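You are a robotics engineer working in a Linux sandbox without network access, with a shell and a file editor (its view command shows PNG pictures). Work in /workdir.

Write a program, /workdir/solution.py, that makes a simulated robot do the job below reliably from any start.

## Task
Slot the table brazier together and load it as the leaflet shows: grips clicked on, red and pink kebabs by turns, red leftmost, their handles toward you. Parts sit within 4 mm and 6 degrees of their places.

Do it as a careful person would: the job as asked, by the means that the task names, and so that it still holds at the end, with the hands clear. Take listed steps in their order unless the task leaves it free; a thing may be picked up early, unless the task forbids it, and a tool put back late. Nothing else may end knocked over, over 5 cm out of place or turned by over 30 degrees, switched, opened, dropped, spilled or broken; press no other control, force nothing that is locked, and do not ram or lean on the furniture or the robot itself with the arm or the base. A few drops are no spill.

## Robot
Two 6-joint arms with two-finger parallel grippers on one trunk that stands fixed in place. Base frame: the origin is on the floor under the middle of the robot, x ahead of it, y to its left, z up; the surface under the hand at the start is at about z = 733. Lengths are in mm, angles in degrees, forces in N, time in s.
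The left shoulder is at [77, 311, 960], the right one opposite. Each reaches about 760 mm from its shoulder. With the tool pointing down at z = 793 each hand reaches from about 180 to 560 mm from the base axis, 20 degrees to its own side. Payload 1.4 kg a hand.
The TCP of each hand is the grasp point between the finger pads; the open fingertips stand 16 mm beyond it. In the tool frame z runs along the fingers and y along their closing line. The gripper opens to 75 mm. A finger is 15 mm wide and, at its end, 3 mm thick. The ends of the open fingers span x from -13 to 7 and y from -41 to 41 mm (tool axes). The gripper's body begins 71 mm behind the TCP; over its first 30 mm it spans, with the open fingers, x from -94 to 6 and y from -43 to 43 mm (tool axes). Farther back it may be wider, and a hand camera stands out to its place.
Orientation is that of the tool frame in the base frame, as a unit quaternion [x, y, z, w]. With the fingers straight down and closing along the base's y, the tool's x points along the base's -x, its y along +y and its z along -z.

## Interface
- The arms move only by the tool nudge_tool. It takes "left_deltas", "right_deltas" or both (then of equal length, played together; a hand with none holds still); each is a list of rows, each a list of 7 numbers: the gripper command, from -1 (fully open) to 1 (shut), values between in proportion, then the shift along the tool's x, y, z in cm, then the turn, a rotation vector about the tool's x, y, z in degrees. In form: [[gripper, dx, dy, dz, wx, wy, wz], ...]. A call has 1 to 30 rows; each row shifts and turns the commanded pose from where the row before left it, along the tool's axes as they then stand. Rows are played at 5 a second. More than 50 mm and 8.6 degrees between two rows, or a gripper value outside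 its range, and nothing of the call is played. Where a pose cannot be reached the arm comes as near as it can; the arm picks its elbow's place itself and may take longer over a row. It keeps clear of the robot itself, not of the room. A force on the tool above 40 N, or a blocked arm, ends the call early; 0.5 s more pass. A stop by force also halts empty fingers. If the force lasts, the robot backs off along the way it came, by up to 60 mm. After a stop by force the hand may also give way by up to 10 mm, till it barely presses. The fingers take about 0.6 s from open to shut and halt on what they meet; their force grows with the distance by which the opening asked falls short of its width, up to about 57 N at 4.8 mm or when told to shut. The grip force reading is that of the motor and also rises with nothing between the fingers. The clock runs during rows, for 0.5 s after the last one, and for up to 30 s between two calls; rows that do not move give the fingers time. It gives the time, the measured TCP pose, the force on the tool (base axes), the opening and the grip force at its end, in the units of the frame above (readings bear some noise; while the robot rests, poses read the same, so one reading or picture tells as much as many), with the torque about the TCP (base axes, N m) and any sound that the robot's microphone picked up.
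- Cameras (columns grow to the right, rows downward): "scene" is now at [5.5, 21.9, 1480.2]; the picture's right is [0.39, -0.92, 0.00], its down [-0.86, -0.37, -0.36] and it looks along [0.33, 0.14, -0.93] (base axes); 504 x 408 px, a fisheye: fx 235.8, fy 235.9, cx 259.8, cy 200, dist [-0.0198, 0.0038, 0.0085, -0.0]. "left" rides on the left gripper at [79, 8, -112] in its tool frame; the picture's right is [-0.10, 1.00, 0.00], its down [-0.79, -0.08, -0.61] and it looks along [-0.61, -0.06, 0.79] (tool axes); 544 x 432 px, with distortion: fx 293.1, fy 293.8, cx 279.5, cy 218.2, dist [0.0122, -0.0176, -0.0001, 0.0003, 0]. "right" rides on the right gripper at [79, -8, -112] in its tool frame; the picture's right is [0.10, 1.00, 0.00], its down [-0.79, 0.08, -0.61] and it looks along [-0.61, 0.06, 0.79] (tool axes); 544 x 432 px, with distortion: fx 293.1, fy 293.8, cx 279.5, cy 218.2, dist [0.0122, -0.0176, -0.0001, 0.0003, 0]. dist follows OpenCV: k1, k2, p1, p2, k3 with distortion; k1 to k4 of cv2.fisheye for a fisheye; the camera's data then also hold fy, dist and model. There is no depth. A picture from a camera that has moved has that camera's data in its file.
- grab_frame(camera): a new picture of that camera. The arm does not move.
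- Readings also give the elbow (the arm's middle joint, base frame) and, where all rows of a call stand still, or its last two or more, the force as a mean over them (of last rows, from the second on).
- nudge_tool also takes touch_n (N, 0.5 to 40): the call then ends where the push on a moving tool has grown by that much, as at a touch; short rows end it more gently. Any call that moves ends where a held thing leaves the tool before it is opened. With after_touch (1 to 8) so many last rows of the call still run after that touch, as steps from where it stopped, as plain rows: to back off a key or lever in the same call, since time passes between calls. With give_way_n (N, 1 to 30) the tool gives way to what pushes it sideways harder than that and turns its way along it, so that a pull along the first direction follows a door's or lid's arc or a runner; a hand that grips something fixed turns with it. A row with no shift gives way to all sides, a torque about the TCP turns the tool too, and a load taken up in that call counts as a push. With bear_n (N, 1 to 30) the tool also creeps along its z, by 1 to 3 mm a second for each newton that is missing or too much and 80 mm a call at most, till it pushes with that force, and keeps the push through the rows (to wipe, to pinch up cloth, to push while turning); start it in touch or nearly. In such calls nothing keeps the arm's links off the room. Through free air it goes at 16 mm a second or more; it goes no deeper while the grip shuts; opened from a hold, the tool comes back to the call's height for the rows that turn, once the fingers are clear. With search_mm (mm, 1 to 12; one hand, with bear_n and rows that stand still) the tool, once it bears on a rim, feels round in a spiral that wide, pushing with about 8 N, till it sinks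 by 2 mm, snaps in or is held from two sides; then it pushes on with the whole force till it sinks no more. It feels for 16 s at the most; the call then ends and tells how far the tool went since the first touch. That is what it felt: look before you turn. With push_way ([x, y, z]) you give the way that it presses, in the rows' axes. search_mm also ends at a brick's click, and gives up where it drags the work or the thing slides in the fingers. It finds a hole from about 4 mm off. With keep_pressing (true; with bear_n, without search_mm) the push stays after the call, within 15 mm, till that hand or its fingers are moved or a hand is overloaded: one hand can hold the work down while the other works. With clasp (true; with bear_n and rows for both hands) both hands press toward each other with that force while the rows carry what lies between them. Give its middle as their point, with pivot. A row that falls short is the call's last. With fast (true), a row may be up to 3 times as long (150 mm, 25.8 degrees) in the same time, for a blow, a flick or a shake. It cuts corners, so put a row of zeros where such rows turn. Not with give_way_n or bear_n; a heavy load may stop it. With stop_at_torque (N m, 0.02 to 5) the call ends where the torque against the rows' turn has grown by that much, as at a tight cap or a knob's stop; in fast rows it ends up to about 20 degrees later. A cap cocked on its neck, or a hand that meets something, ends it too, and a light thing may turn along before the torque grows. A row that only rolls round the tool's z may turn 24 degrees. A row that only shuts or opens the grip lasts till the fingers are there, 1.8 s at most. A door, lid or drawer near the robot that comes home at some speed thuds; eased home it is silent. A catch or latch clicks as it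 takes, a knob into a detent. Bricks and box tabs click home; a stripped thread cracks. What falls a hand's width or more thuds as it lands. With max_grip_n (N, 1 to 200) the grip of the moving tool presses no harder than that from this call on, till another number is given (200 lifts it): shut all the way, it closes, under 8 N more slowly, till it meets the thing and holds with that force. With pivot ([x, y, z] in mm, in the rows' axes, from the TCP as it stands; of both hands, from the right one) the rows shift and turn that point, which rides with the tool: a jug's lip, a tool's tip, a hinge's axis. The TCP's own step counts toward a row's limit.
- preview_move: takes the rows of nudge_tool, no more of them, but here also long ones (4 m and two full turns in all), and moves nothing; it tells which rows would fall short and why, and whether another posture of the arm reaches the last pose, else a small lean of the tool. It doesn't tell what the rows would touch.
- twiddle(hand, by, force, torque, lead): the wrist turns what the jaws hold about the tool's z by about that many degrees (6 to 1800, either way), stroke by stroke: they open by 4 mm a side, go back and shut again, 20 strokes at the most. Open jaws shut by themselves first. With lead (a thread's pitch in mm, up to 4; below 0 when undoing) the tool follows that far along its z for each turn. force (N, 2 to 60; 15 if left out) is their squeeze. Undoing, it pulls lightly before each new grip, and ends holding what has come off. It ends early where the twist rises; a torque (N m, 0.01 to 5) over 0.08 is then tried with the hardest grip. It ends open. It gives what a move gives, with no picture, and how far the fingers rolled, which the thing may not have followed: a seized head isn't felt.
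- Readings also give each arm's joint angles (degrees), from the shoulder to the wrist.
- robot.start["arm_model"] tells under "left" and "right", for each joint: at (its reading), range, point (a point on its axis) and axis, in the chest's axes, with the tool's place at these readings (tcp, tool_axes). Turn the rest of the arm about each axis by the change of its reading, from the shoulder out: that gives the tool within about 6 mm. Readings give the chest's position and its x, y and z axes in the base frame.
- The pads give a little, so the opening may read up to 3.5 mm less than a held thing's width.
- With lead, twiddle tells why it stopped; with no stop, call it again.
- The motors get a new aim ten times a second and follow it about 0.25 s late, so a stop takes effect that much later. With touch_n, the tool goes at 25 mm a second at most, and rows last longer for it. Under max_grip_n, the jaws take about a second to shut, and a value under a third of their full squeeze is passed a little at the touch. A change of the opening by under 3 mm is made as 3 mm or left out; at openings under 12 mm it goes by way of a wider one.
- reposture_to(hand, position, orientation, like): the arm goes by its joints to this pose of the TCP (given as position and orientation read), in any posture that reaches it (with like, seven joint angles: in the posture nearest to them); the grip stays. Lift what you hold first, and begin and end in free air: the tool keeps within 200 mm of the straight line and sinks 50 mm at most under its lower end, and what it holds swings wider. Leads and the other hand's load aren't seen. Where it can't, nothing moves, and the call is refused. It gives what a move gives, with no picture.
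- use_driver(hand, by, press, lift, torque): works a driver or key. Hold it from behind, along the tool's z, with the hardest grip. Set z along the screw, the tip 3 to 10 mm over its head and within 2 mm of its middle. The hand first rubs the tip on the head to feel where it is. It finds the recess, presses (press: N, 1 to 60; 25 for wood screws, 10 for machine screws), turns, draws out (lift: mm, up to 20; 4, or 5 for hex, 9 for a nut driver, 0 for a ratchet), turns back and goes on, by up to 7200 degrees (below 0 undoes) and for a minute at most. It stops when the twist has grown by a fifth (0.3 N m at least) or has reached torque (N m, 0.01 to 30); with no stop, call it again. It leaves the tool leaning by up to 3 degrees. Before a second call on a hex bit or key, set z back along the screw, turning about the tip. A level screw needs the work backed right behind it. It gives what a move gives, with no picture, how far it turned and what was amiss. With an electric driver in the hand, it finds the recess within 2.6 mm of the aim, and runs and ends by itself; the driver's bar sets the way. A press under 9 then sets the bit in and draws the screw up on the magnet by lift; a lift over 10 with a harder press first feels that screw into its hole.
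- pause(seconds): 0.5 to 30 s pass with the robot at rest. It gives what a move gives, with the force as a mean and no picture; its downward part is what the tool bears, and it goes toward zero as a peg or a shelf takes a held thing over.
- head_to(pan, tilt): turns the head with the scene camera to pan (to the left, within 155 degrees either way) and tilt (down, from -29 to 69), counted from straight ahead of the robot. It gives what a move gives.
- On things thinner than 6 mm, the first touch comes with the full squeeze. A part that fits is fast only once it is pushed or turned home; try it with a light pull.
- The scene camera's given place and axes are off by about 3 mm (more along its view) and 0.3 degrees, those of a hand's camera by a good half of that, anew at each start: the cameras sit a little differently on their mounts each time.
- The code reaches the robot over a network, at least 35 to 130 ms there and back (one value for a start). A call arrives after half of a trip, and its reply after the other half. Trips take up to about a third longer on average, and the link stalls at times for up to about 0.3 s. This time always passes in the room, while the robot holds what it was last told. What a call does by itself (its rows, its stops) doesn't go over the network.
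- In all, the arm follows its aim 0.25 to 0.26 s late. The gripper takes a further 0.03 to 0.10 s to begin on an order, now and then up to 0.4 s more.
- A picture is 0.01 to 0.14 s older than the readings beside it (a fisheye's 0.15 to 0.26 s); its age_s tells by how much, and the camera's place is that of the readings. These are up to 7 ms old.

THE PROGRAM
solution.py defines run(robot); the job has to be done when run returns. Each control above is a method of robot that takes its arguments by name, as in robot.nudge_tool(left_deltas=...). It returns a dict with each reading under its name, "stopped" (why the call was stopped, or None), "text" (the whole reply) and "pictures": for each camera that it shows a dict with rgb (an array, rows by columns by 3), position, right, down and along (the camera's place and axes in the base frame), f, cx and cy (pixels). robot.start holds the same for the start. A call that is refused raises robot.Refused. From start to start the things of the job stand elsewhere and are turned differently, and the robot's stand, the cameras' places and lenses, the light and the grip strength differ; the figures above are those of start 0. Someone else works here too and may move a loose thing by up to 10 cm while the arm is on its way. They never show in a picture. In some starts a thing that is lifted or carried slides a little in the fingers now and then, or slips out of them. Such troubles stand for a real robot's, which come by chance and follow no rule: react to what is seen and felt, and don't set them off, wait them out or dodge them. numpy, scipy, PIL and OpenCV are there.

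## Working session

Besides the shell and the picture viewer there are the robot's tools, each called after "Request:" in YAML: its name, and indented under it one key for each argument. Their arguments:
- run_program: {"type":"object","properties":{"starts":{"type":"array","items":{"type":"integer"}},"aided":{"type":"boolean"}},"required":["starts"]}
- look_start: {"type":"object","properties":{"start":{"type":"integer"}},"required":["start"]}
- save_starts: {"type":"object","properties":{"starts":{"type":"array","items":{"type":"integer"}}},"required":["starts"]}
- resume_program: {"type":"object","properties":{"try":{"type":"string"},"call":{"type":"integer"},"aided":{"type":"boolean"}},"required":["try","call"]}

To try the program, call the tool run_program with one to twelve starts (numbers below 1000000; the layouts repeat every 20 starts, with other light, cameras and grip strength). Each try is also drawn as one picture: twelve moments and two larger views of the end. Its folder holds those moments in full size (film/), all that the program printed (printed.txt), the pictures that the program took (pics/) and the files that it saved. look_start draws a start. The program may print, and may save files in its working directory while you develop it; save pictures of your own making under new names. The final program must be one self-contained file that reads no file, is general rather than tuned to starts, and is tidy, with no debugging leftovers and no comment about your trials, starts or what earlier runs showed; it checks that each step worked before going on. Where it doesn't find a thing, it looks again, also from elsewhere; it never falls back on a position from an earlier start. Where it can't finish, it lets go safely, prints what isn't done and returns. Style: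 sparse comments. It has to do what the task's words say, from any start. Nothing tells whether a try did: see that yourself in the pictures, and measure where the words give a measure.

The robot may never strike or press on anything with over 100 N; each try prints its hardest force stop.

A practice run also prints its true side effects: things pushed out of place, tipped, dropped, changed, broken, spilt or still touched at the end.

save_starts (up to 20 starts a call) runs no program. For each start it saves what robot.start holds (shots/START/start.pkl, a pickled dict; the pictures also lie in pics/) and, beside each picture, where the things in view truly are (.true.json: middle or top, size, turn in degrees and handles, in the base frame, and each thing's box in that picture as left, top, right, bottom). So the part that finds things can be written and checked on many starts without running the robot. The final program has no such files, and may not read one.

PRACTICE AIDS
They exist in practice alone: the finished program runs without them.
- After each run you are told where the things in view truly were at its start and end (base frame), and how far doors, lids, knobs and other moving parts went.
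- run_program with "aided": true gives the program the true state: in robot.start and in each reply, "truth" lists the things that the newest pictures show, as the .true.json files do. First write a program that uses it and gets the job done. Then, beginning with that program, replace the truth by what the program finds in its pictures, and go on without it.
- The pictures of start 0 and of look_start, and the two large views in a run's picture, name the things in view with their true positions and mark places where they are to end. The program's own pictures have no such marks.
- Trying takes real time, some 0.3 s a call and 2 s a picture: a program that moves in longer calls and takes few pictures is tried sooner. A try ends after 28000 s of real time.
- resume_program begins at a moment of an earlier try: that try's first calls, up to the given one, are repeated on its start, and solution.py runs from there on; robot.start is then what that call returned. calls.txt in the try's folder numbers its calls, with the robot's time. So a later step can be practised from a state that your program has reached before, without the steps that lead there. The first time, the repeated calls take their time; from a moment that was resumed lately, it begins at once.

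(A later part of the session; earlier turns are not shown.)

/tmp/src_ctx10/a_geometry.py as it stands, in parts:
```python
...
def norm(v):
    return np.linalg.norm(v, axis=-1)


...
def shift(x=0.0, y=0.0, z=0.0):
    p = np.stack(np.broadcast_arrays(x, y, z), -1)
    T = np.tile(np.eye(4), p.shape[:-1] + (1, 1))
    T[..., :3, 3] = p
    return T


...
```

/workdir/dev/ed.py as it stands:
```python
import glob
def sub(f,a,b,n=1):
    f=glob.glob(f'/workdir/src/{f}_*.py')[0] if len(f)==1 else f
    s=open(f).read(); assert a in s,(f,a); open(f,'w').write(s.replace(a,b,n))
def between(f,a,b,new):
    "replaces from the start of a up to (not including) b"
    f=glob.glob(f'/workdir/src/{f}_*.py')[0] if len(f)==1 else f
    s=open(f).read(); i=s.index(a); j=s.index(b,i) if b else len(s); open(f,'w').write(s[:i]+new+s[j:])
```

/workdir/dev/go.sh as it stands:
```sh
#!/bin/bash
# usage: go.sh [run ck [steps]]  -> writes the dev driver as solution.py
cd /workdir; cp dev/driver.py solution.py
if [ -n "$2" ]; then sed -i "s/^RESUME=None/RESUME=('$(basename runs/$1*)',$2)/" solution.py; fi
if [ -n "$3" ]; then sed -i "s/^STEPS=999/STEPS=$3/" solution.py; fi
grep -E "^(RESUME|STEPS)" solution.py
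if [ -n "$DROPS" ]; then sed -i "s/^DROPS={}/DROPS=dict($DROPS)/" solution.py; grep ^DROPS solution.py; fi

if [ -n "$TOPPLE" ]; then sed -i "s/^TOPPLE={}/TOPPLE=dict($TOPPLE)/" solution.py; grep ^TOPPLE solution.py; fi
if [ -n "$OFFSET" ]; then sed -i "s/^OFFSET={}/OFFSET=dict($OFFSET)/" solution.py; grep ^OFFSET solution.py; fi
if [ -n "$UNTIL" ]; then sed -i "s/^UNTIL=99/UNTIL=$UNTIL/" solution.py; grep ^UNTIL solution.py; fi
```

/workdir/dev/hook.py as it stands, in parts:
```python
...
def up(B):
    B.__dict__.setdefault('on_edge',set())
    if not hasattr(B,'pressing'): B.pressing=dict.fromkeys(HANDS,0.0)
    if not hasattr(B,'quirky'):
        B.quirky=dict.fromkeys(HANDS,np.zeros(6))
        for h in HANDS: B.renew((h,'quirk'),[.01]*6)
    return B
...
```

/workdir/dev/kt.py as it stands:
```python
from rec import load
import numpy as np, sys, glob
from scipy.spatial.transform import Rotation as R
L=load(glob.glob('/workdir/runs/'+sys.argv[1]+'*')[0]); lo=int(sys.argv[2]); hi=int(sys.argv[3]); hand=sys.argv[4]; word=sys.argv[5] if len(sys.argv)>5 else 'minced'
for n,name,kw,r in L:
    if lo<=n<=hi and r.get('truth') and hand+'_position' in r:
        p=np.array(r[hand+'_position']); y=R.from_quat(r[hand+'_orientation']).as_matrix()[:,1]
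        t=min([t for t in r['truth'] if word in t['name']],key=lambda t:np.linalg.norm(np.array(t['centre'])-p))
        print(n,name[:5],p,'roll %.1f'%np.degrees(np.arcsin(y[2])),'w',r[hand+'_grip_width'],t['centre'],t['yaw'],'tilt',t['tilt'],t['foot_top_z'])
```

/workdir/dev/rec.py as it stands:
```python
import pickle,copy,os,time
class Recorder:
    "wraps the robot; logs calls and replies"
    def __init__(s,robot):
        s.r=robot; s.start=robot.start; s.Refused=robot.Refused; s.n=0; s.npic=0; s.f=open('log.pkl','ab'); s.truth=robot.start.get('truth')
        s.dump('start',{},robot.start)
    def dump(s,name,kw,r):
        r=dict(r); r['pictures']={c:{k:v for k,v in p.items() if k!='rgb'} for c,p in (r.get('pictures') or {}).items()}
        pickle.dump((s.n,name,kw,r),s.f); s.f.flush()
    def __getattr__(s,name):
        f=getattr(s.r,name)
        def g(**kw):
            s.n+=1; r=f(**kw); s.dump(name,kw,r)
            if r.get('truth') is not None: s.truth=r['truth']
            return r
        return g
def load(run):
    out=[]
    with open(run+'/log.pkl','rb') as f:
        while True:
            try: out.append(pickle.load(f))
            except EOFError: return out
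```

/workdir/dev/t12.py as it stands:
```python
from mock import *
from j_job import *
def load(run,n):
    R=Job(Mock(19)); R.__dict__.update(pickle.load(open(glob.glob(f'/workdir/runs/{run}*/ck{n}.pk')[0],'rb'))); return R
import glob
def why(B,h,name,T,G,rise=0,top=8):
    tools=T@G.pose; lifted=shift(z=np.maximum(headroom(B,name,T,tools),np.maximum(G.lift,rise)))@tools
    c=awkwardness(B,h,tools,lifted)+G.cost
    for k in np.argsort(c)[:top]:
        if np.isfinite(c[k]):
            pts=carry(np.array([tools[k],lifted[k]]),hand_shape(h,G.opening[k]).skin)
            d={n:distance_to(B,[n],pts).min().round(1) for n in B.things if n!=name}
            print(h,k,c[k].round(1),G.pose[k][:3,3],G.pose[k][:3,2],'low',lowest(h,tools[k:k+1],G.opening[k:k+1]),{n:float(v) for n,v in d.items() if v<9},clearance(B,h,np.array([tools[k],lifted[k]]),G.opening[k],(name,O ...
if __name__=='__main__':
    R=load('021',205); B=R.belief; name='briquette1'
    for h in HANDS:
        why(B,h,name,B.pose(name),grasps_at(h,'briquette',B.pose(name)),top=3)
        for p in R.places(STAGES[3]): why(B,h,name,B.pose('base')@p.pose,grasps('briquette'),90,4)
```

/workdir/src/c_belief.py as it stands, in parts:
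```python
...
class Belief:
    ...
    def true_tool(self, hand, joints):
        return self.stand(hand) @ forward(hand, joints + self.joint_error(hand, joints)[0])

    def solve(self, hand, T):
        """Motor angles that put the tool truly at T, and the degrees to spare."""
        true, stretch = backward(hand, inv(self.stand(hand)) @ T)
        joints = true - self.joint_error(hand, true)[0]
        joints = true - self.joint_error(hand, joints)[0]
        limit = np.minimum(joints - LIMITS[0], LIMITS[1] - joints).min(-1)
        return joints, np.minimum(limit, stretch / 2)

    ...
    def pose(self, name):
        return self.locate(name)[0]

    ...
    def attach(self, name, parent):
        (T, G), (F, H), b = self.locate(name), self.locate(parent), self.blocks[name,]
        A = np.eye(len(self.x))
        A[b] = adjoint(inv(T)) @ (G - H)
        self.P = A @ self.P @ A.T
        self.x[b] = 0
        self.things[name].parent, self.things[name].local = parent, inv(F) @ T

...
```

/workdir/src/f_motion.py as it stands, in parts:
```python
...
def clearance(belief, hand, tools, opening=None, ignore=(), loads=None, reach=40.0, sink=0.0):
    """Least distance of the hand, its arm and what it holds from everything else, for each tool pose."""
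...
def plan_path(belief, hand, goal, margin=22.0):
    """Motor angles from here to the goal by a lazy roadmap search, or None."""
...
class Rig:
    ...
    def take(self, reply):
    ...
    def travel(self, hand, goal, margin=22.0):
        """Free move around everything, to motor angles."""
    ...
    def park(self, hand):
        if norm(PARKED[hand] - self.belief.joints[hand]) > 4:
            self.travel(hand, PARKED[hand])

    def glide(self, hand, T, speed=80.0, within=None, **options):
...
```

```bash
cd /workdir/dev; cat hook.py | head -120; sed -n 1,135p ../src/c_belief.py
```

```text
import sys,os,time,pickle; sys.path[:0]=['/workdir/src','/workdir/dev']
import d_vision, g_looking
from draw import *
from rec import Recorder
np.set_printoptions(precision=1,suppress=True,linewidth=170)
LOG=None; T0=time.time()
def log(*a):
    global LOG
    if LOG is None: LOG=open('dev.log','a')
    print(*a,file=LOG,flush=True)
def truth_things(B,truth,sig=1.5,seed=0):
    cnt={}; rng=np.random.default_rng(seed)
    for t in truth:
        k,T=true_pose(t); sg=[sig,sig,.3,.1,.1,1]
        if 'plate' in k: sg=[sig,sig,.5,1,.3,1]
        if k in('grate','briquette','grip'): T[2,3]+=TABLE-carry(T,SHAPES[k].corners)[:,2].min()
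        if t['tilt']>45: sg=[sig,.5,sig,.5,1,.5] if k=='grip' else [2,2,2,2,2,2]
        if 'kebab' in k:
            sg=[2,sig,.5,3,1,1]; T[2,3]=751.7
        cnt[k]=cnt.get(k,0)+1; n=k if k in('base','grate') else f'{k}{cnt[k]}'; B.put(n,k,T,sg)
        if k=='end_plate' and t['tilt'] in(98,99) and t['centre'][2]<=745: snap(B,n)
    sp=min(B.named('side_plate'),key=lambda n:B.pose(n)[0,3])
    B.put('rack','rack',shift(*B.pose(sp)[:2,3],TABLE)@turn('z',-90),[1]*6)
    kb=B.named('red_kebab','pink_kebab')
    B.put('tray','tray',shift(*np.mean([carry(B.pose(n),[[-35,0,0]])[0] for n in kb],0)[:2],TABLE)@turn('z',heading(B.pose(kb[0]))),[2,2,.3,.1,.1,1])
    B.fence=np.array([B.pose('tray')[1,3]-380,B.pose('rack')[1,3]+450])
def watch(cls):
    "logs each observation and keeps picture + belief"
    pic,obs=cls.picture,cls.observe
    def picture(s,c):
        s._view=pic(s,c); s._before=pickle.dumps(slim(s.belief)); return s._view
    def observe(s,c,focus=(),*a,**k):
        r=obs(s,c,focus,*a,**k); n=s.robot.n
        txt=' '.join(f"{short(n_)}{'*' if n_ in focus else ''}:{f.seen:.0f}/{f.quality*100:.0f}/{f.step:.1f}" for n_,f in r.items())
        log(f'  [{n}] {c[0].upper()} {txt}')
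        v=s._view; os.makedirs('obs',exist_ok=True)
        pickle.dump((c,dict(rgb=v.rgb.astype('u1'),f=v.focal[0],fy=v.focal[1],cx=v.centre[0],cy=v.centre[1],dist=v.dist,model='fish' if v.fisheye else ''),s._before,slim(s.belief),txt),open(f'obs/{n}.pk','wb'))
        return r
    cls.picture,cls.observe=picture,observe
def slim(B):
    import copy; B=copy.copy(B); return B
def short(n): return {'end_':'E','side':'S','grat':'G','briq':'Q','grip':'g','red_':'r','pink':'p','base':'B','tray':'T'}.get(n[:4],n)+(n[-1] if n[-1].isdigit() else '')
def checkpoint(R,tag=''):
    d={k:v for k,v in R.__dict__.items() if k not in('robot','_view','_before','reply','view','shots')}
    pickle.dump(d,open(f'ck{R.robot.n}.pk','wb')); log(f'CHECKPOINT {R.robot.n} {tag} t={time.time()-T0:.0f}')
def restore(R,run,n):
    R.__dict__.update(pickle.load(open(f'/workdir/runs/{run}/ck{n}.pk','rb'))); R.robot.n=n; up(R.belief); R.take(R.robot.start)
    for p in R.placed.values(): p.__dict__.setdefault('on','base')
    R.missed=[m for m in R.missed if len(m)==3]
def state(R,h):
    r=R.reply; return f"lag{R.lag(h)} F{np.array(r[h+'_wrist_force'])} w{r[h+'_grip_width']} gf{r[h+'_gripper_force']} {r['stopped'] or ''}"
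def snap(B,name):
    T=B.pose(name); p=T[:3,3]
    W=shift(p[0],p[1],0)@turn('z',heading(T))@turn('x',99.0); W[2,3]+=TABLE-carry(W,B.shape(name).corners)[:,2].min()
    B.put(name,'end_plate',W,[.2]*6); B.loosen(name,[1.5,1.5,0,0,0,1],shift(*carry(W,[(0,0,62)])[0]))
def upgrade(R):
    B=R.belief
    up(B)
def up(B):
    B.__dict__.setdefault('on_edge',set())
    if not hasattr(B,'pressing'): B.pressing=dict.fromkeys(HANDS,0.0)
    if not hasattr(B,'quirky'):
        B.quirky=dict.fromkeys(HANDS,np.zeros(6))
        for h in HANDS: B.renew((h,'quirk'),[.01]*6)
    return B
def tr(R,key):
    return [(t['centre'],t['yaw'],t['tilt']) for t in R.robot.truth if key in t['name']]

def err(B,n,tr):
    k=B.things[n].kind; T=B.pose(n); c=carry(T,[SHAPES[k].middle])[0]
    ts=[true_pose(t)[1] for t in tr if KIND.get(t['name'])==k]
    if not ts: return ''
    W=min(ts,key=lambda W:norm(carry(W,[SHAPES[k].middle])[0]-c))
    return f"{norm(carry(W,[SHAPES[k].middle])[0]-c):.0f}/{abs(wrap(heading(T)-heading(W),180)):.0f}"+(f"/{np.arccos(np.clip(T[:3,2]@W[:3,2],-1,1))/DEG:.0f}" if k in('grip','end_plate') else '')
def errs(B,tr): return ' '.join(f'{short(n)}:{err(B,n,tr)}' for n in B.things if err(B,n,tr))
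def notes():
    for m in ('g_looking','i_handling','j_job'): __import__(m).note=lambda *a:log('   ',*a)
from b_shapes import *  # DEV


# ---------------------------------------------------------------- belief

CAMERA_PLACE = {"left": (79, 7.7, -112), "right": (79, -7.7, -112)}
ARM_ERRORS = dict(zero=[0.7, 0.7, 0.7, 2.4, 2.4, 3.6], sag=[0.04, 0.08, 0.3, 0.6], stand=[15, 15, 12, 0.5, 1.1, 0.01],
                  play=[0.08, 0.08, 0.08, 0.1, 0.1, 0.1], mount=[1.2, 1.2, 1.9, 0.2, 0.2, 0.2], quirk=[0.01] * 6)
QUIRK_SIZE, QUIRK_WIDTH = np.array([0.9, 0.5, 0.5, 0.6, 0.6, 0.5]), np.array([22, 22, 22, 60, 60, 60])
SAG = np.array([0.05, 0.03, 0.55, 0.8])
MASS = dict(end_plate=(0.45, (0, 0, 47)), side_plate=(0.45, (0, 0, 37)), grate=(0.45, (0, 0, 3)),
            briquette=(0.07, (0, 0, 0)), red_kebab=(0.08, (-10, 0, 0)), pink_kebab=(0.08, (-10, 0, 0)))


class Belief:
    """Extended Kalman filter over the errors of arms and cameras and the poses of all things."""

    def __init__(self):
        self.x, self.P, self.blocks = np.zeros(0), np.zeros((0, 0)), {}
        self.things, self.joints, self.opening, self.mounts, self.on_edge = {}, {}, {}, {}, set()
        self.pressing, self.quirky = dict.fromkeys(HANDS, 0.0), dict.fromkeys(HANDS, np.zeros(6))
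        self.fence, self.floor, self.front = np.array([-600.0, 800.0]), TABLE, 180.0
        for hand in HANDS:
            for part, sigma in ARM_ERRORS.items():
                self.renew((hand, part), sigma)
            usual = shift(400, 250 * SIDE[hand], 850) @ DOWN
            self.joints[hand] = backward(hand, usual)[0]
            self.constrain(hand, None, usual, [6, 6, 6, 99, 99, 99])
        self.renew(("scene", "mount"), [3, 3, 5, 0.35, 0.35, 0.35])

    def renew(self, key, sigma):
        if key not in self.blocks:
            self.blocks[key] = slice(len(self.x), len(self.x) + len(sigma))
            self.x, self.P = np.pad(self.x, (0, len(sigma))), np.pad(self.P, (0, len(sigma)))
        b = self.blocks[key]
        self.x[b] = self.P[b] = self.P[:, b] = 0
        self.P[b, b] = np.diag(np.square(sigma))

    def value(self, *key):
        return self.x[self.blocks[key]]

    def fade(self, key, keep, sigma):
        b = self.blocks[key]
        self.x[b] *= keep
        self.P[b] *= keep[:, None]
        self.P[:, b] *= keep
        self.P[b, b] += np.diag(np.square(sigma))

    def read(self, hand, tool, opening):
        joints = backward(hand, tool)[0]
        moved = np.abs(joints - self.joints[hand])
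        keep = np.exp(-moved / 20 - moved.sum() / 200)
        self.fade((hand, "play"), keep, np.sqrt(1 - keep ** 2) * ARM_ERRORS["play"])
        self.joints[hand], self.opening[hand] = joints, opening

    def quirk_share(self, hand, joints):
        return np.exp(-norm((joints - self.quirky[hand]) / QUIRK_WIDTH) ** 2)[..., None]

    def doubt_arm(self, hand, size):
        """Allows for an error of the arm that holds only near its present posture."""
        self.fade((hand, "quirk"), self.quirk_share(hand, self.joints[hand]), size * QUIRK_SIZE)
        self.quirky[hand] = self.joints[hand]

    def held(self, hand):
        return [name for name, thing in self.things.items() if thing.parent == hand]

    def torques(self, hand, joints, links=True):
        """Torque on the joints from pressing down, from what the hand holds and perhaps from the arm itself, N m."""
        frames = chain(hand, joints)
        origin = [f[..., :3, 3] for f in frames]
        masses = [(1, 1.0, (origin[1] + origin[2]) / 2), (2, 1.2, (origin[2] + origin[3]) / 2),
                  (3, 0.6, origin[4]), (5, 0.7, carry(frames[6], [(-38, 0, -95)])[..., 0, :])] * links
        masses.append((5, -self.pressing[hand] / 9.81, carry(frames[6], [(0, 0, 10)])[..., 0, :]))
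        for name in self.held(hand):
            thing = self.things[name]
            mass, point = MASS.get(thing.kind, (0, (0, 0, 0)))
            masses.append((5, mass, carry(frames[6] @ thing.local, [point])[..., 0, :]))
        out = np.zeros_like(joints)
        for k in range(1, 6):
            axis = frames[k][..., :3, "xyz".index(LINKS[k][0])]
            for link, mass, p in masses:
                if link >= k:
                    lever = p - origin[k]
                    out[..., k] += 0.00981 * mass * (lever[..., 0] * axis[..., 1] - lever[..., 1] * axis[..., 0])
        return out

    def joint_error(self, hand, joints):
        torque = self.torques(hand, joints)[..., 1:5]
        error = self.quirk_share(hand, joints) * self.value(hand, "quirk")
        error += self.value(hand, "zero") + self.value(hand, "play")
        error[..., 1:5] += torque * (SAG + self.value(hand, "sag"))
        return error, torque

    def stand(self, hand):
        return shift(*shoulder(hand)) @ from_vector(self.value(hand, "stand")) @ shift(*-shoulder(hand))

    def true_tool(self, hand, joints):
        return self.stand(hand) @ forward(hand, joints + self.joint_error(hand, joints)[0])

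    def solve(self, hand, T):
        """Motor angles that put the tool truly at T, and the degrees to spare."""
        true, stretch = backward(hand, inv(self.stand(hand)) @ T)
        joints = true - self.joint_error(hand, true)[0]
        joints = true - self.joint_error(hand, joints)[0]
        limit = np.minimum(joints - LIMITS[0], LIMITS[1] - joints).min(-1)
        return joints, np.minimum(limit, stretch / 2)

    def locate(self, name):
        """Pose of a hand, camera or thing, and how it moves with the state."""
        G = np.zeros((6, len(self.x)))
        if name is None:
            return np.eye(4), G
        if name in HANDS:
            error, torque = self.joint_error(name, self.joints[name])
            frames = self.stand(name) @ np.array(chain(name, self.joints[name] + error))
            twists = np.column_stack([adjoint(f)[:, 3 + "xyz".index(link[0])] for f, link in zip(frames, LINKS)])
            G[:, self.blocks[name, "zero"]] = G[:, self.blocks[name, "play"]] = twists
            G[:, self.blocks[name, "quirk"]] = twists * self.quirk_share(name, self.joints[name])
            G[:, self.blocks[name, "sag"]] = twists[:, 1:5] * torque
            G[:, self.blocks[name, "stand"]] = adjoint(shift(*frames[0][:3, 3]))
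            return frames[6], G
        if name in self.things:
            parent, local, key = self.things[name].parent, self.things[name].local, (name,)
        else:
            parent, local, key = name[0] if name[0] in HANDS else None, self.mounts[name[0]], name
        T, G = self.locate(parent)
        T = T @ local
        G[:, self.blocks[key]] += adjoint(T @ shift(*self.value(*key)[:3]))
        return T @ from_vector(self.value(*key)), G

    def pose(self, name):
        return self.locate(name)[0]

    def shape(self, name):
        if name in HANDS:
```

```bash
cd /workdir/dev; cat > t60.py <<'EOF'
from t12 import *
import hook
from rec import load as rload
from ed import *
R=load('062_start233',87); B=hook.up(R.belief)
c,pic,before,after,txt=pickle.load(open('/workdir/runs/062_start233/obs/95.pk','rb'))
vars(B).update(vars(after))
L=rload('/workdir/runs/062_start233')
def at(n):
    r=[x for x in L if x[0]==n][0][3]; R.take(r); return r
for n in (96,97,98): r=at(n); print(n,r['left_position'],r['right_position'],r['left_grip_width'],r['right_grip_width'])
B.attach('end_plate1','right')
for n in (99,100,101): r=at(n); print(n,r['left_position'],r['right_position'],r['left_grip_width'],r['right_grip_width'])
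print(B.joints, B.pose('left'))
pickle.dump(B,open('/tmp/b233.pk','wb'))
T=B.pose('left')
print('room',clearance(B,'left',T), [ (ig,clearance(B,'left',T,ignore=ig)) for ig in (['right'],['end_plate1'],['right','end_plate1'])])
print('park',clearance(B,'left',B.true_tool('left',PARKED['left'])))
for d in ((0,0,-1),(0,0,1)):
  for s in (20,40,60): print(d,s,clearance(B,'left',T@shift(*np.array(d)*s)),B.solve('left',T@shift(*np.array(d)*s))[1])
for d in ((1,0,0),(-1,0,0),(0,1,0),(0,-1,0),(0,0,1),(0,0,-1)):
  print(d,[ (clearance(B,'left',shift(*np.array(d)*s)@T).round(),B.solve('left',shift(*np.array(d)*s)@T)[1].round()) for s in (20,40,60,100)])
t=time.time();print(plan_path(B,'left',PARKED['left']),time.time()-t)
t=time.time();print(plan_path(B,'left',PARKED['left'],12),time.time()-t)
t=time.time();print(plan_path(B,'right',PARKED['right']),time.time()-t)
EOF
python3 t60.py
```

```text
96 [343.1, 23.1, 948.2] [390.1, -31.3, 999.5] 4.8 23.7
97 [343.3, 23.4, 948.1] [389.2, -31.3, 998.4] 4.8 2.7
98 [343.5, 24.1, 949.7] [390.0, -30.4, 1001.0] 4.8 2.7
99 [344.1, 24.0, 949.0] [390.1, -30.3, 1001.1] 4.8 2.7
100 [344.3, 23.1, 950.9] [390.1, -30.4, 1001.0] 19.8 2.7
101 [306.9, 16.6, 960.2] [390.1, -30.4, 1001.0] 19.8 2.7
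{'left': array([-75.6,  25.1,  22. ,  34.2,  69. ,  60. ]), 'right': array([21.6, 21.7, -3.2, 57. , 34.5, 76.9])} [[  0.1   0.3   0.9 316. ]
 [  0.6  -0.8   0.2   9.7]
 [  0.8   0.5  -0.3 967.1]
 [  0.    0.    0.    1. ]]
room 12.73870849609375 [(['right'], np.float64(12.73870849609375)), (['end_plate1'], np.float64(29.750974946532324)), (['right', 'end_plate1'], np.float64(29.750974946532324))]
park 40.0
(0, 0, -1) 20 15.518263029033434 18.86247946794009
(0, 0, -1) 40 -0.8858941884171401 19.266785207186572
(0, 0, -1) 60 -15.940603004775753 20.127022975125996
(0, 0, 1) 20 6.6763916015625 19.530585409207745
(0, 0, 1) 40 -0.9549560546875 20.539663683662795
(0, 0, 1) 60 -1.44989013671875 21.899194844730815
(1, 0, 0) [(np.float64(0.0), np.float64(20.0)), (np.float64(-1.0), np.float64(21.0)), (np.float64(-1.0), np.float64(22.0)), (np.float64(-1.0), np.float64(22.0))]
(-1, 0, 0) [(np.float64(13.0), np.float64(19.0)), (np.float64(-6.0), np.float64(19.0)), (np.float64(-25.0), np.float64(20.0)), (np.float64(-59.0), np.float64(9.0))]
(0, 1, 0) [(np.float64(2.0), np.float64(19.0)), (np.float64(6.0), np.float64(19.0)), (np.float64(2.0), np.float64(19.0)), (np.float64(16.0), np.float64(20.0))]
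(0, -1, 0) [(np.float64(24.0), np.float64(19.0)), (np.float64(30.0), np.float64(19.0)), (np.float64(30.0), np.float64(19.0)), (np.float64(11.0), np.float64(19.0))]
(0, 0, 1) [(np.float64(6.0), np.float64(19.0)), (np.float64(11.0), np.float64(19.0)), (np.float64(6.0), np.float64(19.0)), (np.float64(12.0), np.float64(19.0))]
(0, 0, -1) [(np.float64(20.0), np.float64(19.0)), (np.float64(15.0), np.float64(19.0)), (np.float64(5.0), np.float64(19.0)), (np.float64(-32.0), np.float64(19.0))]
None 1.5719969272613525
None 1.2507843971252441
[array([21.5, 21.5, -9.8, 63.8, 34.5, 76.9]), array([-42., -25.,  28.,  80.,   0.,   0.])] 0.15400481224060059
```

```bash
cd /workdir/dev; python3 - <<'EOF'
from ed import *
sub('f','''        if norm(PARKED[hand] - self.belief.joints[hand]) > 4:
            self.travel(hand, PARKED[hand])
''','''        """Takes the hand out of the way. The other one goes first if it hems this one in."""
        if norm(PARKED[hand] - self.belief.joints[hand]) > 4:
            if plan_path(self.belief, hand, PARKED[hand]) is None:
                self.travel(OTHER[hand], PARKED[OTHER[hand]])
            self.travel(hand, PARKED[hand])
''')
EOF
cat >> t60.py <<'EOF'
B.joints['right']=PARKED['right']
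t=time.time();print(plan_path(B,'left',PARKED['left']),time.time()-t)
EOF
python3 t60.py | tail -2; python3 lg.py 062_start228 0 2000 | grep -n -E "TOPPLE|!!|fallen|CK|on edge" | cut -c1-200 | tail -50; cat ../runs/062_start228/printed.txt | tail -20
```

```text
[array([21.5, 21.5, -9.8, 63.8, 34.5, 76.9]), array([-42., -25.,  28.,  80.,   0.,   0.])] 0.13645648956298828
[array([ 56., -25.,  28.,  80.,   0.,   0.])] 0.03150749206542969
86:CK 240 G clock 415 t=473
94:CK 254 Q1 clock 433 t=494
99:CK 264 Q1 clock 454 t=510
107:CK 277 Q2 clock 472 t=530
118:CK 294 Q2 clock 498 t=554
122:CK 309 Q2 clock 521 t=582
131:CK 327 g1 clock 544 t=613
136:CK 337 g1 clock 562 t=627
140:CK 353 g1 clock 588 g2:3/0/32 t=658
147:CK 370 g2 clock 612 t=689
152:CK 380 g2 clock 631 t=704
153:  TOPPLE [242.8 372.8 791.7 63.1 42.1 57.9]
154:  !! f_motion.Setback: red_kebab3 has slipped out of the fingers carry_on:33 jaws:286 play:50 play:33
155:  fallen red_kebab3 [227.3 342.5 883.1] 3 [233. 473. 774. 22. 20. -93.] 0.20 [232. 481. 757. 10. 10. -93.] 0.20 [233. 478. 765. 15. 14. -92.] 0.20 [243. 469. 767. 16. 13. -
156:  fallen red_kebab3 [227.3 342.5 883.1] 5 [226. 489. 770. 20. 19. -91.] 0.22 [227. 484. 786. 30. 28. -90.] 0.22 [224. 489. 777. 23. 22. -88.] 0.23 [229. 487. 778. 25. 22. -
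157:CK 403 g2 clock 685 t=761
162:CK 413 g2 clock 708 t=778
168:CK 427 r2 clock 728 t=804
173:CK 437 r2 clock 744 t=818
179:CK 448 r1 clock 763 t=846
180:  !! f_motion.Setback: no red_kebab found fetch:345
181:  fallen red_kebab3 [227.3 342.5 883.1] 3 [266. 234. 841. -5. 3. 115.] 0.08 [253. 236. 841. -4. 3. 116.] 0.09 [258. 219. 798. -54. 22. 126.] 0.10 [249. 198. 780. -31. 22. 1
182:  fallen red_kebab3 [227.3 342.5 883.1] 5 [372. 130. 885. 32. 14. -132.] 0.37 [364. 114. 875. 32. 13. -132.] 0.31 [365. 108. 873. 27. 9. -142.] 0.32 [373. 122. 887. 28. 10.
183:CK 486 r1 clock 837 t=921
184:  !! f_motion.Setback: no red_kebab found fetch:345
185:  fallen red_kebab3 [227.3 342.5 883.1] 3 [387. 147. 827. -13. 29. 48.] 0.28 [442. 176. 862. -30. 9. 142.] 0.32 [430. 174. 852. -39. 14. 136.] 0.28 [390. 153. 827. -17. 30.
186:  fallen red_kebab3 [227.3 342.5 883.1] 5 [365. 146. 843. -7. 12. 61.] 0.30 [355. 155. 845. -6. 12. 53.] 0.27 [379. 148. 828. -11. 24. 47.] 0.29 [371. 159. 835. -9. 16. 57.
187:CK 523 r1 clock 912 t=992
188:  !! f_motion.Setback: no red_kebab found fetch:345
189:  fallen red_kebab3 [227.3 342.5 883.1] 3 [226. 533. 786. 29. 29. -88.] 0.19 [245. 527. 796. 42. 31. -101.] 0.13 [250. 529. 793. 38. 26. -106.] 0.09 [244. 532. 781. 31. 23.
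190:  fallen red_kebab3 [227.3 342.5 883.1] 5 [425. 137. 857. -13. 19. 71.] 0.36 [411. 141. 855. -14. 22. 61.] 0.36 [415. 141. 843. -9. 14. 68.] 0.31 [350. 146. 849. -4. 8. 52.
191:CK 560 r1 clock 984 t=1059
192:  !! f_motion.Setback: no red_kebab found fetch:345
193:  fallen red_kebab3 [227.3 342.5 883.1] 3 [257. 192. 800. -54. 25. 122.] 0.17 [286. 186. 788. -40. 11. 145.] 0.22 [204. 507. 757. 13. 8. -113.] 0.27 [203. 504. 764. 19. 12.
194:  fallen red_kebab3 [227.3 342.5 883.1] 5 [250. 196. 801. -44. 27. 110.] 0.21 [239. 188. 801. -39. 31. 97.] 0.23 [242. 183. 792. -32. 25. 99.] 0.20 [250. 189. 793. -37. 24.
195:CK 598 r1 clock 1060 t=1129
196:  !! f_motion.Setback: no red_kebab found fetch:345
197:  fallen red_kebab3 [227.3 342.5 883.1] 3 [464. 114. 898. -3. -2. -138.] 0.32 [458. 111. 893. 3. 1. -134.] 0.28
200:  fallen red_kebab3 [227.3 342.5 883.1] 5 [391. 158. 838. -9. 18. 55.] 0.28 [372. 148. 833. -10. 23. 46.] 0.33 [387. 155. 849. -9. 14. 64.] 0.29 [412. 158. 847. -3. 7. 44.]
201:CK 637 r1 clock 1142 t=1203
202:  !! f_motion.Setback: no way to take a red_kebab to its place fetch:350 choose:238
203:  fallen red_kebab3 [227.3 342.5 883.1] 3 [518. 7. 752. 0. 0. 76.] 0.00 [196. 194. 762. -17. 7. 135.] 0.07 [199. 196. 766. -25. 10. 136.] 0.09 [198. 200. 773. -33. 12. 136.
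204:  fallen red_kebab3 [227.3 342.5 883.1] 5 [518. 7. 752. 0. 0. 76.] 0.00 [334. 110. 862. -28. -29. -86.] 0.16 [351. 112. 851. -28. 19. 107.] 0.20 [376. 119. 858. -36. 16. 12
205:CK 669 r1 clock 1206 t=1262
206:  !! f_motion.Setback: no red_kebab found fetch:345
207:  fallen red_kebab3 [227.3 342.5 883.1] 3 [360. 255. 889. 9. -12. 74.] 0.27 [212. 493. 758. 9. 6. -108.] 0.18 [216. 510. 767. -6. -5. -106.] 0.10 [213. 490. 768. 26. 17. -1
208:  fallen red_kebab3 [227.3 342.5 883.1] 5 [400. 147. 853. -3. 5. 51.] 0.30 [420. 147. 844. -7. 18. 40.] 0.31 [397. 132. 861. -0. -0. -118.] 0.27 [402. 143. 849. -5. 14. 38.
209:CK 708 r1 clock 1289 t=1336
210:  !! f_motion.Setback: no red_kebab found fetch:345
211:CK 731 end t=1372
setback: red_kebab3 has slipped out of the fingers
setback: no red_kebab found
setback: no red_kebab found
setback: no red_kebab found
setback: no red_kebab found
setback: no red_kebab found
setback: no way to take a red_kebab to its place
setback: no red_kebab found
setback: no red_kebab found
not done: red_kebab3, pink_kebab1, pink_kebab2, pink_kebab3
```

```bash
cd /workdir/dev; python3 lg.py 062_start226 0 2000 -p | awk '/TOPPLE/{f=1} f' | cut -c1-220 | head -130
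```

```text
  TOPPLE [486.4 311.1 791.7 71.8 -5.7 -7.8]
  !! f_motion.Setback: red_kebab3 has slipped out of the fingers carry_on:33 jaws:286 play:50 play:33
  [420] L B:11/94/0.5 G:30/73/0.9 S1:23/86/1.1 T:6/99/0.2
  [422] L B:10/90/1.2 E1:14/90/0.8
  [424] L B:12/96/0.5 E1:12/93/0.4
  fallen red_kebab3 [457. 341.1 751.7] 3 [491. 333. 749. 2. 0. -16.] 0.72 [491. 334. 749. 2. -0. -16.] 0.73 [491. 333. 748. 1. 1. -16.] 0.72 [491. 333. 748. 2. 0. -16.] 0.7
  on edge set()
CK 424 g1 clock 708 t=799
  choose ('right', 'red_kebab1') flat [-115.7 0. 4.4 0. 140. 0. ] 4.4
  [428] R p2:25/90/0.8 p3:20/88/0.4 T:17/78/0.3 r1*:20/100/0.8
  at grasp [0.5 -0.1 0.1]
  closed 15.2 [0.1 -1. 0.1 0.2 -0.1 0.4]
  [435] R p3:23/90/0.9 p2:23/90/0.7 r2:18/62/0.3 r1*:12/95/0.8
  in hand 14.8 [-0.3 -0. 0.1 -0. 0.6 0. ]
CK 435 g1 clock 730 t=817
  put red_kebab1 right ('red_kebab', 0) [2.3]
  [437] R S1:62/86/2.2 S2:39/67/2.1 r3:15/83/0.9 r1*:11/95/0.5 B*:8/96/0.5
  blind [-0.2 -0.9 15.5 0. 0.2 0.1]
  [440] R S1:60/82/3.0 r3:14/72/0.3 S2:23/73/1.0 r1*:11/96/0.4 B*:14/93/0.7
  [441] L g2:13/82/1.5 E1:23/72/0.7 S1:21/80/1.2 r1*:20/87/0.7 B*:6/89/0.4
  mouth [0.4 -2.3 7.6 -0.3 3. -0.3] [0.4 1.6 0.9 1.4 0.4 0.6]
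  down [0.4 -1.5 -1.1 -0.2 -0.2 -0.1] [0.4 -1.1 0. ]
  [448] L E1:23/71/0.6 g2:13/88/0.2 S1:29/90/1.0 r1*:17/83/1.1
  placed [-0.9 -0.5 -0.2 -0.6 -0.1 0.2]
CK 448 r1 clock 752 t=847
  choose ('right', 'red_kebab2') flat [-113.4 0. 5. 0. 164. 0. ] 1.1
  [452] R T:19/88/1.6 p3:21/96/0.5 p1:17/99/3.1 r2*:22/98/1.5
  at grasp [-0. 0.4 -0.3]
  closed 14.8 [0.1 -1. -1.1 0.4 0.1 0.4]
  [458] R p3:23/99/1.7 p1:21/99/0.7 p2:19/82/0.5 r2*:16/100/0.9
  in hand 14.8 [0. -0. -0.7 0. 0.5 -0. ]
CK 458 r1 clock 769 t=863
  put red_kebab2 right ('red_kebab', 1) [0.7]
  [460] R S1:55/88/0.9 r1:22/89/0.9 g1:16/85/0.4 r2*:16/100/0.5 B*:18/95/0.5
  blind [1.1 -0.6 17.2 -0.1 0.1 -0.2]
  [463] R S1:56/87/1.4 r1:22/85/0.6 E2:18/97/0.9 r2*:16/100/0.5 B*:20/99/0.8
  [464] L r1:19/83/0.8 E2:15/79/0.4 S1:26/80/0.4 r2*:23/97/0.9 B*:4/85/0.2
  mouth [1.2 -0.3 17.8 -0.2 -0.4 -0.2] [0.3 0.5 0.3 0.4 0.2 0.2]
  down [0.3 -0.2 -0.1 0. -0.3 -0.1] [0.2 0. 0.9]
  [470] L r1:19/81/0.5 E2:17/93/0.2 S1:26/83/0.2 r2*:22/89/0.8
  placed [0.2 -0.1 0.1 -0.7 -0.3 -0.2]
CK 470 r2 clock 791 t=894
  choose ('left', 'red_kebab3') edge [-22.8 0. 6.4 0. 156. 0. ] 5.1
  [474] L E1:21/73/1.3 g2:7/71/0.2 r3*:15/92/1.7
  at grasp [-0.9 -1.1 0.8]
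  closed 26.4 [0.4 0. 0.2 0.3 0. 0.4]
  [480] L E1:24/77/1.1 g2:8/94/1.1 r3*:22/96/2.3
  in hand 26.4 [2.5 0. 0.3 0.7 -0.3 0.1]
CK 480 r2 clock 808 t=908
  put red_kebab3 left ('red_kebab', 2) [0.6]
  [482] L G:77/82/0.3 S1:47/89/1.5 g1:18/85/1.2 r3*:23/99/0.2 B*:0/0/0.0
  blind [-1.3 1.4 15.8 -0.1 -0.1 0. ]
  [486] L S1:77/87/1.4 G:58/83/0.9 E2:25/87/1.4 r3*:23/89/0.7 B*:0/0/0.0
  [487] R r2:16/79/0.2 r1:12/95/0.4 S1:25/73/0.2 r3*:24/86/0.8 B*:3/85/0.3
  mouth [-1.2 1.3 16.4 -0. -1. 0.1] [0.3 0.3 0.5 1.1 0.3 0.2]
  down [0.4 1.2 0.5 -0.1 -0.1 0.1] [0.4 1.2 1.9]
  [493] R r2:20/76/0.1 r1:15/97/0.3 S1:28/71/0.3 r3*:19/87/0.6
  placed [0.9 0.5 -0.2 1.4 -0.3 0.2]
CK 493 r3 clock 830 t=939
  choose ('right', 'pink_kebab1') edge [-25.3 0. 6.4 0. 140. 0. ] 5.9
  [497] R T:11/99/1.0 p2:15/94/0.3 p3:10/83/0.3 p1*:21/94/1.7
  at grasp [-0.6 0.3 -0.2]
  closed 24.0 [1.2 -0.4 -0.3 0.3 0.2 -0.3]
  [503] R T:10/96/1.7 p2:15/88/0.8 p3:10/77/0.2 p1*:23/95/0.9
  in hand 24.0 [0.5 0. 0.1 0.2 -0.6 0.1]
CK 503 r3 clock 847 t=953
  TOPPLE [378.6 310.3 789.3 71.8 -6.1 -8.4]
  !! f_motion.Setback: pink_kebab1 has slipped out of the fingers carry_on:33 jaws:286 play:50 play:33
  [519] L p2:11/88/0.4 r1:7/76/0.4 p3:8/82/0.5
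  [521] L
  [523] L
  fallen pink_kebab1 [344.8 335.5 749.3] 3 [381. 332. 747. 0. 0. -8.] 0.79
  on edge set()
CK 523 r3 clock 897 t=1002
  choose ('left', 'pink_kebab1') edge [-20.9 0. 6.7 0. 172. 0. ] 3.3
  [526] L E1:17/92/2.7 B:9/100/1.4 S1:20/82/0.5 p1*:20/97/1.2
  at grasp [1.3 -0.2 0.8]
  closed 23.6 [2.4 -0.1 0.2 -0.1 0.2 -0.2]
  [531] L B:10/97/0.7 E1:17/76/1.2 p1*:13/97/0.6
  in hand 23.6 [2.7 0. 0.5 0.2 -0.1 0.1]
CK 531 r3 clock 912 t=1014
  put pink_kebab1 left ('pink_kebab', 0) [2.1]
  [533] L S1:63/93/1.3 G:51/79/0.9 g2:18/89/1.3 p1*:13/97/0.4 B*:0/0/0.0
  blind [0.9 0.1 15.3 -0.2 0. 0. ]
  [536] L S1:69/93/0.6 g2:20/99/0.4 G:42/82/0.2 p1*:13/99/0.4 B*:0/0/0.0
  [537] R S1:49/76/1.3 r2:22/70/0.3 g1:16/84/0.7 p1*:24/92/1.2 B*:4/100/0.6
  mouth [1.5 0. 13.9 -0.2 0.9 -0. ] [0.3 0.4 0.4 1.6 0.2 0.3]
  down [-1.3 0.5 -1.2 0. 0.1 -0. ] [-1.3 0.6 0.4]
  doubt {'right'} 0.69 0.71 False 0.25 [0. -0. 0. -0. 0. -0.]
  doubt {'right'} 0.69 0.71 False 1.0 [0.1 -0.1 0.3 -0.4 -0. -0.1]
  [544] R S1:50/73/1.1 r2:22/67/0.4 r1:17/48/0.4 p1*:18/77/0.6
  placed [-1.3 0.2 0. -0.6 0.2 0. ]
CK 544 p1 clock 932 t=1042
  choose ('right', 'pink_kebab2') edge [-23.3 0. 7.3 0. 156. 0. ] 4.0
  [548] R T:16/100/0.2 p3:15/97/0.1 p2*:16/97/0.5
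  at grasp [-0.3 0.1 -1.2]
  closed 22.8 [-0.3 0. -1.6 0.2 -0.1 0.2]
  [554] R T:16/100/1.0 p3:14/97/0.4 p2*:22/94/1.8
  in hand 22.4 [-2.5 0.3 4.5 -0.4 -2.1 0.4]
CK 554 p1 clock 948 p2:14/0 t=1054
  put pink_kebab2 right ('pink_kebab', 1) [3.]
  [556] R S1:63/87/2.1 G:46/74/0.4 g1:19/86/0.6 p2*:22/88/0.6 B*:0/0/0.0
  blind [-0.1 -0.9 14.9 0.5 -0.1 -0.1]
  [560] R S1:85/84/1.3 g1:20/85/1.0 r2:22/84/0.7 p2*:23/93/0.5 B*:0/0/0.0
  [561] L r1:21/86/1.0 p1:18/81/0.9 r2:17/99/0.3 p2*:20/83/1.2 B*:10/97/0.3
  mouth [-2.4 -0.8 15.5 0.7 1. 0.1] [1.4 0.3 0.4 1.9 0.2 0.2]
  down [1.3 -0.2 -3.9 -0.2 0. 0.2] [1.2 -0.2 -2.4]
  [568] L r1:21/86/0.4 p1:18/78/0.6 r2:17/94/0.3 p2*:16/89/1.3
  placed [0.1 -0.2 -0.2 -0.3 -0.4 -0.2]
CK 568 p2 clock 972 t=1085
  choose ('right', 'pink_kebab3') edge [-48.4 0. 6.7 0. 132. 0. ] 6.8
  [572] R T:16/100/1.1 E2:14/67/1.9 p3*:17/94/0.5
  at grasp [0.5 1.3 -0. ]
  closed 23.6 [0.7 -0.8 -0.6 0.2 0.2 0.1]
  [577] R T:16/100/1.3 E2:13/64/1.0 p3*:16/93/1.0
  in hand 23.6 [-0.3 0.1 -0. -0.1 -0.1 0.1]
CK 577 p2 clock 989 t=1099
  put pink_kebab3 right ('pink_kebab', 2) [3.4]
  [579] R S1:27/73/1.1 g1:13/86/0.9 p2:21/86/0.9 p3*:16/88/0.5 B*:0/0/0.0
  blind [-0.6 -0.1 15.1 -0.3 0.2 0. ]
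  [582] R S1:32/75/1.4 T:8/98/0.8 r3:20/92/1.4 p3*:16/90/0.3 B*:0/0/0.0
  [583] L p2:23/90/0.6 r3:22/94/0.7 r2:16/91/0.6 p3*:23/93/1.8 B*:4/91/0.2
  mouth [-1.3 -0. 15. 0. 0.3 0.1] [0.3 0.5 0.5 0.8 0.2 0.2]
  down [0. 0.5 -0.3 0.2 -0.3 -0.2] [-0.1 0.6 1. ]
  [589] L p2:23/88/0.3 r3:22/94/0.3 r2:16/92/0.4 p3*:20/95/1.0
  placed [-0.6 0.2 0.2 -0.2 -0.2 -0.4]
CK 589 p3 clock 1008 t=1127
  [592] L p1:24/85/0.4 r1:23/96/2.0 r2:21/79/0.3 G:32/67/0.3
  check red_kebab1 23 0.97 [-2.4 2.4 -0. -4.1 -0. 2.7]
  check red_kebab2 21 0.79 [0. -0.1 0.1 -0.7 -0.1 0.1]
```

```bash
cd /workdir/dev; python3 lg.py 062_start226 589 2000 -p | cut -c1-220 | head -70; python3 kt.py 062_start226 435 470 right lamb | head -40
```

```text
  [589] L p2:23/88/0.3 r3:22/94/0.3 r2:16/92/0.4 p3*:20/95/1.0
  placed [-0.6 0.2 0.2 -0.2 -0.2 -0.4]
CK 589 p3 clock 1008 t=1127
  [592] L p1:24/85/0.4 r1:23/96/2.0 r2:21/79/0.3 G:32/67/0.3
  check red_kebab1 23 0.97 [-2.4 2.4 -0. -4.1 -0. 2.7]
  check red_kebab2 21 0.79 [0. -0.1 0.1 -0.7 -0.1 0.1]
  check pink_kebab2 17 0.89 [-0. -0.1 -0. -2.8 -0.1 0.1]
  check pink_kebab3 9 0.77 [-0.6 0.2 0.1 -0.2 -0.1 -0.2]
  check grip1 8 0.77 [-0.4 -0.4 -0.4 0.5 0.2 0.4]
  check grip2 10 0.73 [-0.4 -0.8 -0.2 0.4 -1.2 -0.3]
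  check red_kebab3 12 0.8 [0.7 0.9 -0.1 -2.6 -0.1 0.3]
  check pink_kebab1 24 0.86 [-1.6 0. 0.4 0.4 0. -0.1]
  [595] L p1:22/95/0.5 r2:23/93/0.2 r1:18/84/0.3 p3:18/82/0.3
  check red_kebab1 18 0.85 [-2.3 2.4 -0. -3.6 -0.1 2.7]
  check red_kebab2 23 0.93 [0.1 -0.4 0. -0.4 -0.2 0. ]
  check pink_kebab2 16 0.98 [-0.2 -0.3 0. -2.8 -0.1 -0.1]
  check pink_kebab3 18 0.82 [-0.8 0.5 0.2 0. -0.1 -0.2]
  check grip1 10 0.94 [-0. -0.5 -0.3 0.5 0.1 0.4]
  check grip2 12 0.79 [1.2 -0.9 1.6 0.2 -1. -0.4]
  check red_kebab3 17 0.82 [0.6 0.6 0. -2.5 -0.1 0.2]
  check pink_kebab1 22 0.96 [-1.5 -0.1 0.1 0.3 -0.3 0. ]
  [597] L p1:21/85/0.2 r1:21/79/0.2 r2:19/94/0.2 B:14/93/0.1
  [599] L r1:24/93/1.0 p1:24/92/0.3 r2:19/88/0.3 g2:16/88/0.5
  reconsider red_kebab1 [(0.62), (0.71)] [-1.9 3.5 3.4 -1.8 -3.7 3.8]
CK 599 p3 clock 1034 t=1148
  choose ('left', 'red_kebab1') flat [-112. 0. 8.6 0. 180. 0. ] 3.8
  [602] L p2:23/95/0.3 r2:19/90/0.2 r3:21/95/0.3 r1*:22/98/1.4
  at grasp [0.4 0.2 0.9]
  closed 14.8 [0.9 -1. 0.7 -0.2 0.2 -0.3]
  [608] L p2:24/91/0.8 r2:21/92/0.5 r3:23/88/0.3 r1*:16/100/0.4
  in hand 14.8 [1. 0. 0.8 -0. 0.1 0.1]
CK 608 p3 clock 1047 t=1160
  put red_kebab1 left ('red_kebab', 0) [1.1]
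  [610] L p2:23/88/0.3 r2:22/88/0.3 r3:21/92/0.2 r1*:16/100/0.2 B*:12/97/0.2
  blind [-0.4 -0.2 16.2 0. -0.2 -0.2]
  [613] L p2:24/91/0.4 r2:22/88/0.4 S1:40/83/0.7 r1*:16/100/0.2 B*:12/97/0.3
  [614] R p2:26/82/0.7 r2:22/78/0.4 p1:19/87/0.3 r1*:18/82/0.7 B*:0/0/0.0
  mouth [-0.4 -0.1 14.9 -0. 0.2 -0.1] [0.3 0.5 1.4 0.4 0.6 0.2]
  down [0.9 0.2 -1.6 -0. 0.1 0.1] [0.9 0. 0. ]
  [619] R p2:26/80/0.5 r2:22/77/0.3 p1:19/81/0.4 r1*:17/80/0.5
  placed [0.5 0. -0.1 0.4 0. 0.1]
CK 619 r1 clock 1063 t=1179
  [622] L r1:23/82/0.3 p1:22/83/0.1 r2:19/74/0.1 p2:17/72/0.1
  check red_kebab1 23 0.82 [0.6 -0.2 -0. 0.9 0.4 -0. ]
  check red_kebab2 19 0.74 [-0. -0.7 0.2 1.6 0.1 -0.3]
  check pink_kebab2 17 0.72 [-0.7 0.2 0.5 -4.2 0.2 0.1]
  check pink_kebab3 7 0.96 [-0.9 0.4 0.5 0.2 0.1 -0.1]
  check grip1 9 0.85 [0.2 -0.7 -0.1 0.7 -0.1 0.3]
  check grip2 12 0.76 [1.5 -1.5 1. -0.1 -0.9 -0.2]
  check red_kebab3 13 0.87 [0.3 0.6 0.3 -3.4 0.2 -0.1]
  check pink_kebab1 22 0.83 [-1.6 -0.2 -0. 2.4 0.2 -0.2]
  [624] L p3:21/95/0.4 r3:20/79/0.2 p2:20/90/0.3 T:10/96/0.4
  check red_kebab1 11 0.91 [0.7 -0.3 0. 0.9 0.2 0. ]
  check red_kebab2 17 0.93 [0.1 -0.5 0.4 1.6 0.1 -0.3]
  check pink_kebab2 20 0.91 [-0.5 0.1 0.6 -4.1 0.2 -0. ]
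  check pink_kebab3 21 0.95 [-1.4 0.2 0.3 0.7 -0.2 -0.2]
  check grip1 13 0.88 [-0.1 -0.6 0.1 0.8 -0.2 0. ]
  check grip2 14 0.88 [1.6 -1.5 1.2 -1.4 -0.5 1. ]
  check red_kebab3 20 0.8 [0.4 0.7 0.7 -3. -0.1 0.3]
  check pink_kebab1 13 0.93 [-1.5 -0.1 0.3 2.3 0.2 -0.2]
CK 625 end t=1193
436 nudge [355.3 180.8 909.8] roll 2.4 w 14.8 [441.0, 165.0, 879.0] -90.0 tilt 3 [858.0, 900.0]
438 nudge [355.  180.7 909. ] roll 2.3 w 14.8 [440.0, 164.0, 878.0] -90.0 tilt 3 [857.0, 899.0]
439 nudge [352.9 180.6 880.1] roll 2.0 w 14.8 [440.0, 163.0, 850.0] -90.0 tilt 3 [829.0, 870.0]
442 nudge [350.3 182.8 883.5] roll 2.2 w 14.8 [438.0, 165.0, 856.0] -90.0 tilt 0 [842.0, 870.0]
443 nudge [351.  182.9 882.6] roll 2.2 w 14.8 [438.0, 166.0, 855.0] -89.0 tilt 0 [841.0, 869.0]
444 nudge [351.8 181.2 865.7] roll 2.1 w 14.8 [438.0, 164.0, 839.0] -90.0 tilt 0 [825.0, 854.0]
445 nudge [350.9 181.5 865.8] roll 2.1 w 14.8 [438.0, 164.0, 839.0] -90.0 tilt 0 [825.0, 854.0]
446 nudge [350.8 181.6 865.8] roll 2.2 w 32.0 [438.0, 164.0, 839.0] -90.0 tilt 0 [825.0, 853.0]
447 nudge [352.  181.3 912.6] roll 2.1 w 32.0 [438.0, 164.0, 839.0] -90.0 tilt 0 [825.0, 853.0]
449 nudge [351.3 180.2 912.3] roll 1.9 w 32.0 [438.0, 164.0, 839.0] -90.0 tilt 0 [825.0, 853.0]
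450 nudge [351.3 180.2 912.3] roll 1.9 w 32.0 [438.0, 164.0, 839.0] -90.0 tilt 0 [825.0, 853.0]
451 nudge [ 358.9 -341.2  799. ] roll -3.9 w 32.0 [445.0, -338.0, 751.0] -91.0 tilt 0 [737.0, 765.0]
453 nudge [ 364.2 -338.9  799.8] roll -3.6 w 32.0 [445.0, -338.0, 751.0] -91.0 tilt 0 [737.0, 765.0]
454 nudge [ 364.7 -338.3  771.8] roll -4.1 w 32.0 [445.0, -338.0, 751.0] -91.0 tilt 0 [737.0, 765.0]
455 nudge [ 367.3 -338.2  760.8] roll -3.7 w 32.0 [445.0, -338.0, 751.0] -91.0 tilt 0 [737.0, 765.0]
456 nudge [ 367.7 -337.6  760. ] roll -3.6 w 14.8 [446.0, -338.0, 751.0] -91.0 tilt 0 [737.0, 765.0]
457 nudge [ 368.3 -336.8  800.5] roll -3.7 w 14.8 [446.0, -337.0, 791.0] -90.0 tilt 0 [777.0, 805.0]
459 nudge [359.6 105.3 900.4] roll 1.6 w 14.8 [440.0, 89.0, 884.0] -90.0 tilt 0 [870.0, 898.0]
461 nudge [359.6 105.3 900.2] roll 1.5 w 14.8 [440.0, 89.0, 884.0] -90.0 tilt 0 [869.0, 898.0]
462 nudge [360.6 104.8 873.6] roll 1.2 w 14.8 [440.0, 88.0, 857.0] -90.0 tilt 0 [843.0, 871.0]
465 nudge [360.2 104.3 871.9] roll 1.2 w 14.8 [439.0, 89.0, 854.0] -90.0 tilt 0 [839.0, 869.0]
466 nudge [359.6 105.  856. ] roll 1.4 w 14.8 [440.0, 88.0, 839.0] -90.0 tilt 0 [825.0, 854.0]
467 nudge [358.8 104.9 857. ] roll 1.5 w 14.8 [439.0, 88.0, 840.0] -90.0 tilt 0 [826.0, 854.0]
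468 nudge [358.4 105.4 856.9] roll 1.3 w 32.0 [439.0, 88.0, 839.0] -90.0 tilt 0 [825.0, 853.0]
469 nudge [356.4 104.8 905.9] roll 1.4 w 32.0 [439.0, 88.0, 839.0] -90.0 tilt 0 [825.0, 853.0]
```

```bash
cd /workdir; bash dev/go.sh 062_start233 87 3; tail -3 solution.py; grep -n "^RESUME\|^TOPPLE\|^STEPS" solution.py
```

```text
RESUME=('062_start233',87)
STEPS=3
    except KeyboardInterrupt: pass
    except Exception: log(traceback.format_exc())
    checkpoint(R,'end')
6:RESUME=('062_start233',87)
7:STEPS=3
9:TOPPLE={}
```

```bash
cd /workdir/dev; python3 - <<'EOF'
from rec import load
L=load('/workdir/runs/062_start226')
last=None
for n,name,kw,r in L:
    if 446<=n<=625 and isinstance(r,dict) and r.get('truth'):
        t=[(t['centre'],t['yaw'],t['tilt']) for t in r['truth'] if 'lamb' in t['name'] and abs(t['centre'][1]-164)<15 and t['centre'][2]>800]
        if t and t!=last: print(n,name,t); last=t
EOF
```

```text
446 nudge_tool [([438.0, 164.0, 839.0], -90.0, 0)]
466 nudge_tool [([439.0, 164.0, 839.0], -90.0, 0)]
467 nudge_tool [([438.0, 164.0, 839.0], -90.0, 0)]
506 nudge_tool [([437.0, 166.0, 841.0], -87.0, 4)]
508 nudge_tool [([437.0, 166.0, 841.0], -86.0, 4)]
606 nudge_tool [([437.0, 166.0, 841.0], -87.0, 4)]
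607 nudge_tool [([437.0, 166.0, 889.0], -87.0, 4)]
609 nudge_tool [([439.0, 165.0, 885.0], -90.0, 0)]
611 nudge_tool [([440.0, 165.0, 885.0], -90.0, 0)]
612 nudge_tool [([438.0, 164.0, 856.0], -90.0, 0)]
615 nudge_tool [([440.0, 164.0, 839.0], -90.0, 0)]
616 nudge_tool [([440.0, 164.0, 840.0], -90.0, 0)]
617 nudge_tool [([440.0, 164.0, 839.0], -90.0, 0)]
```

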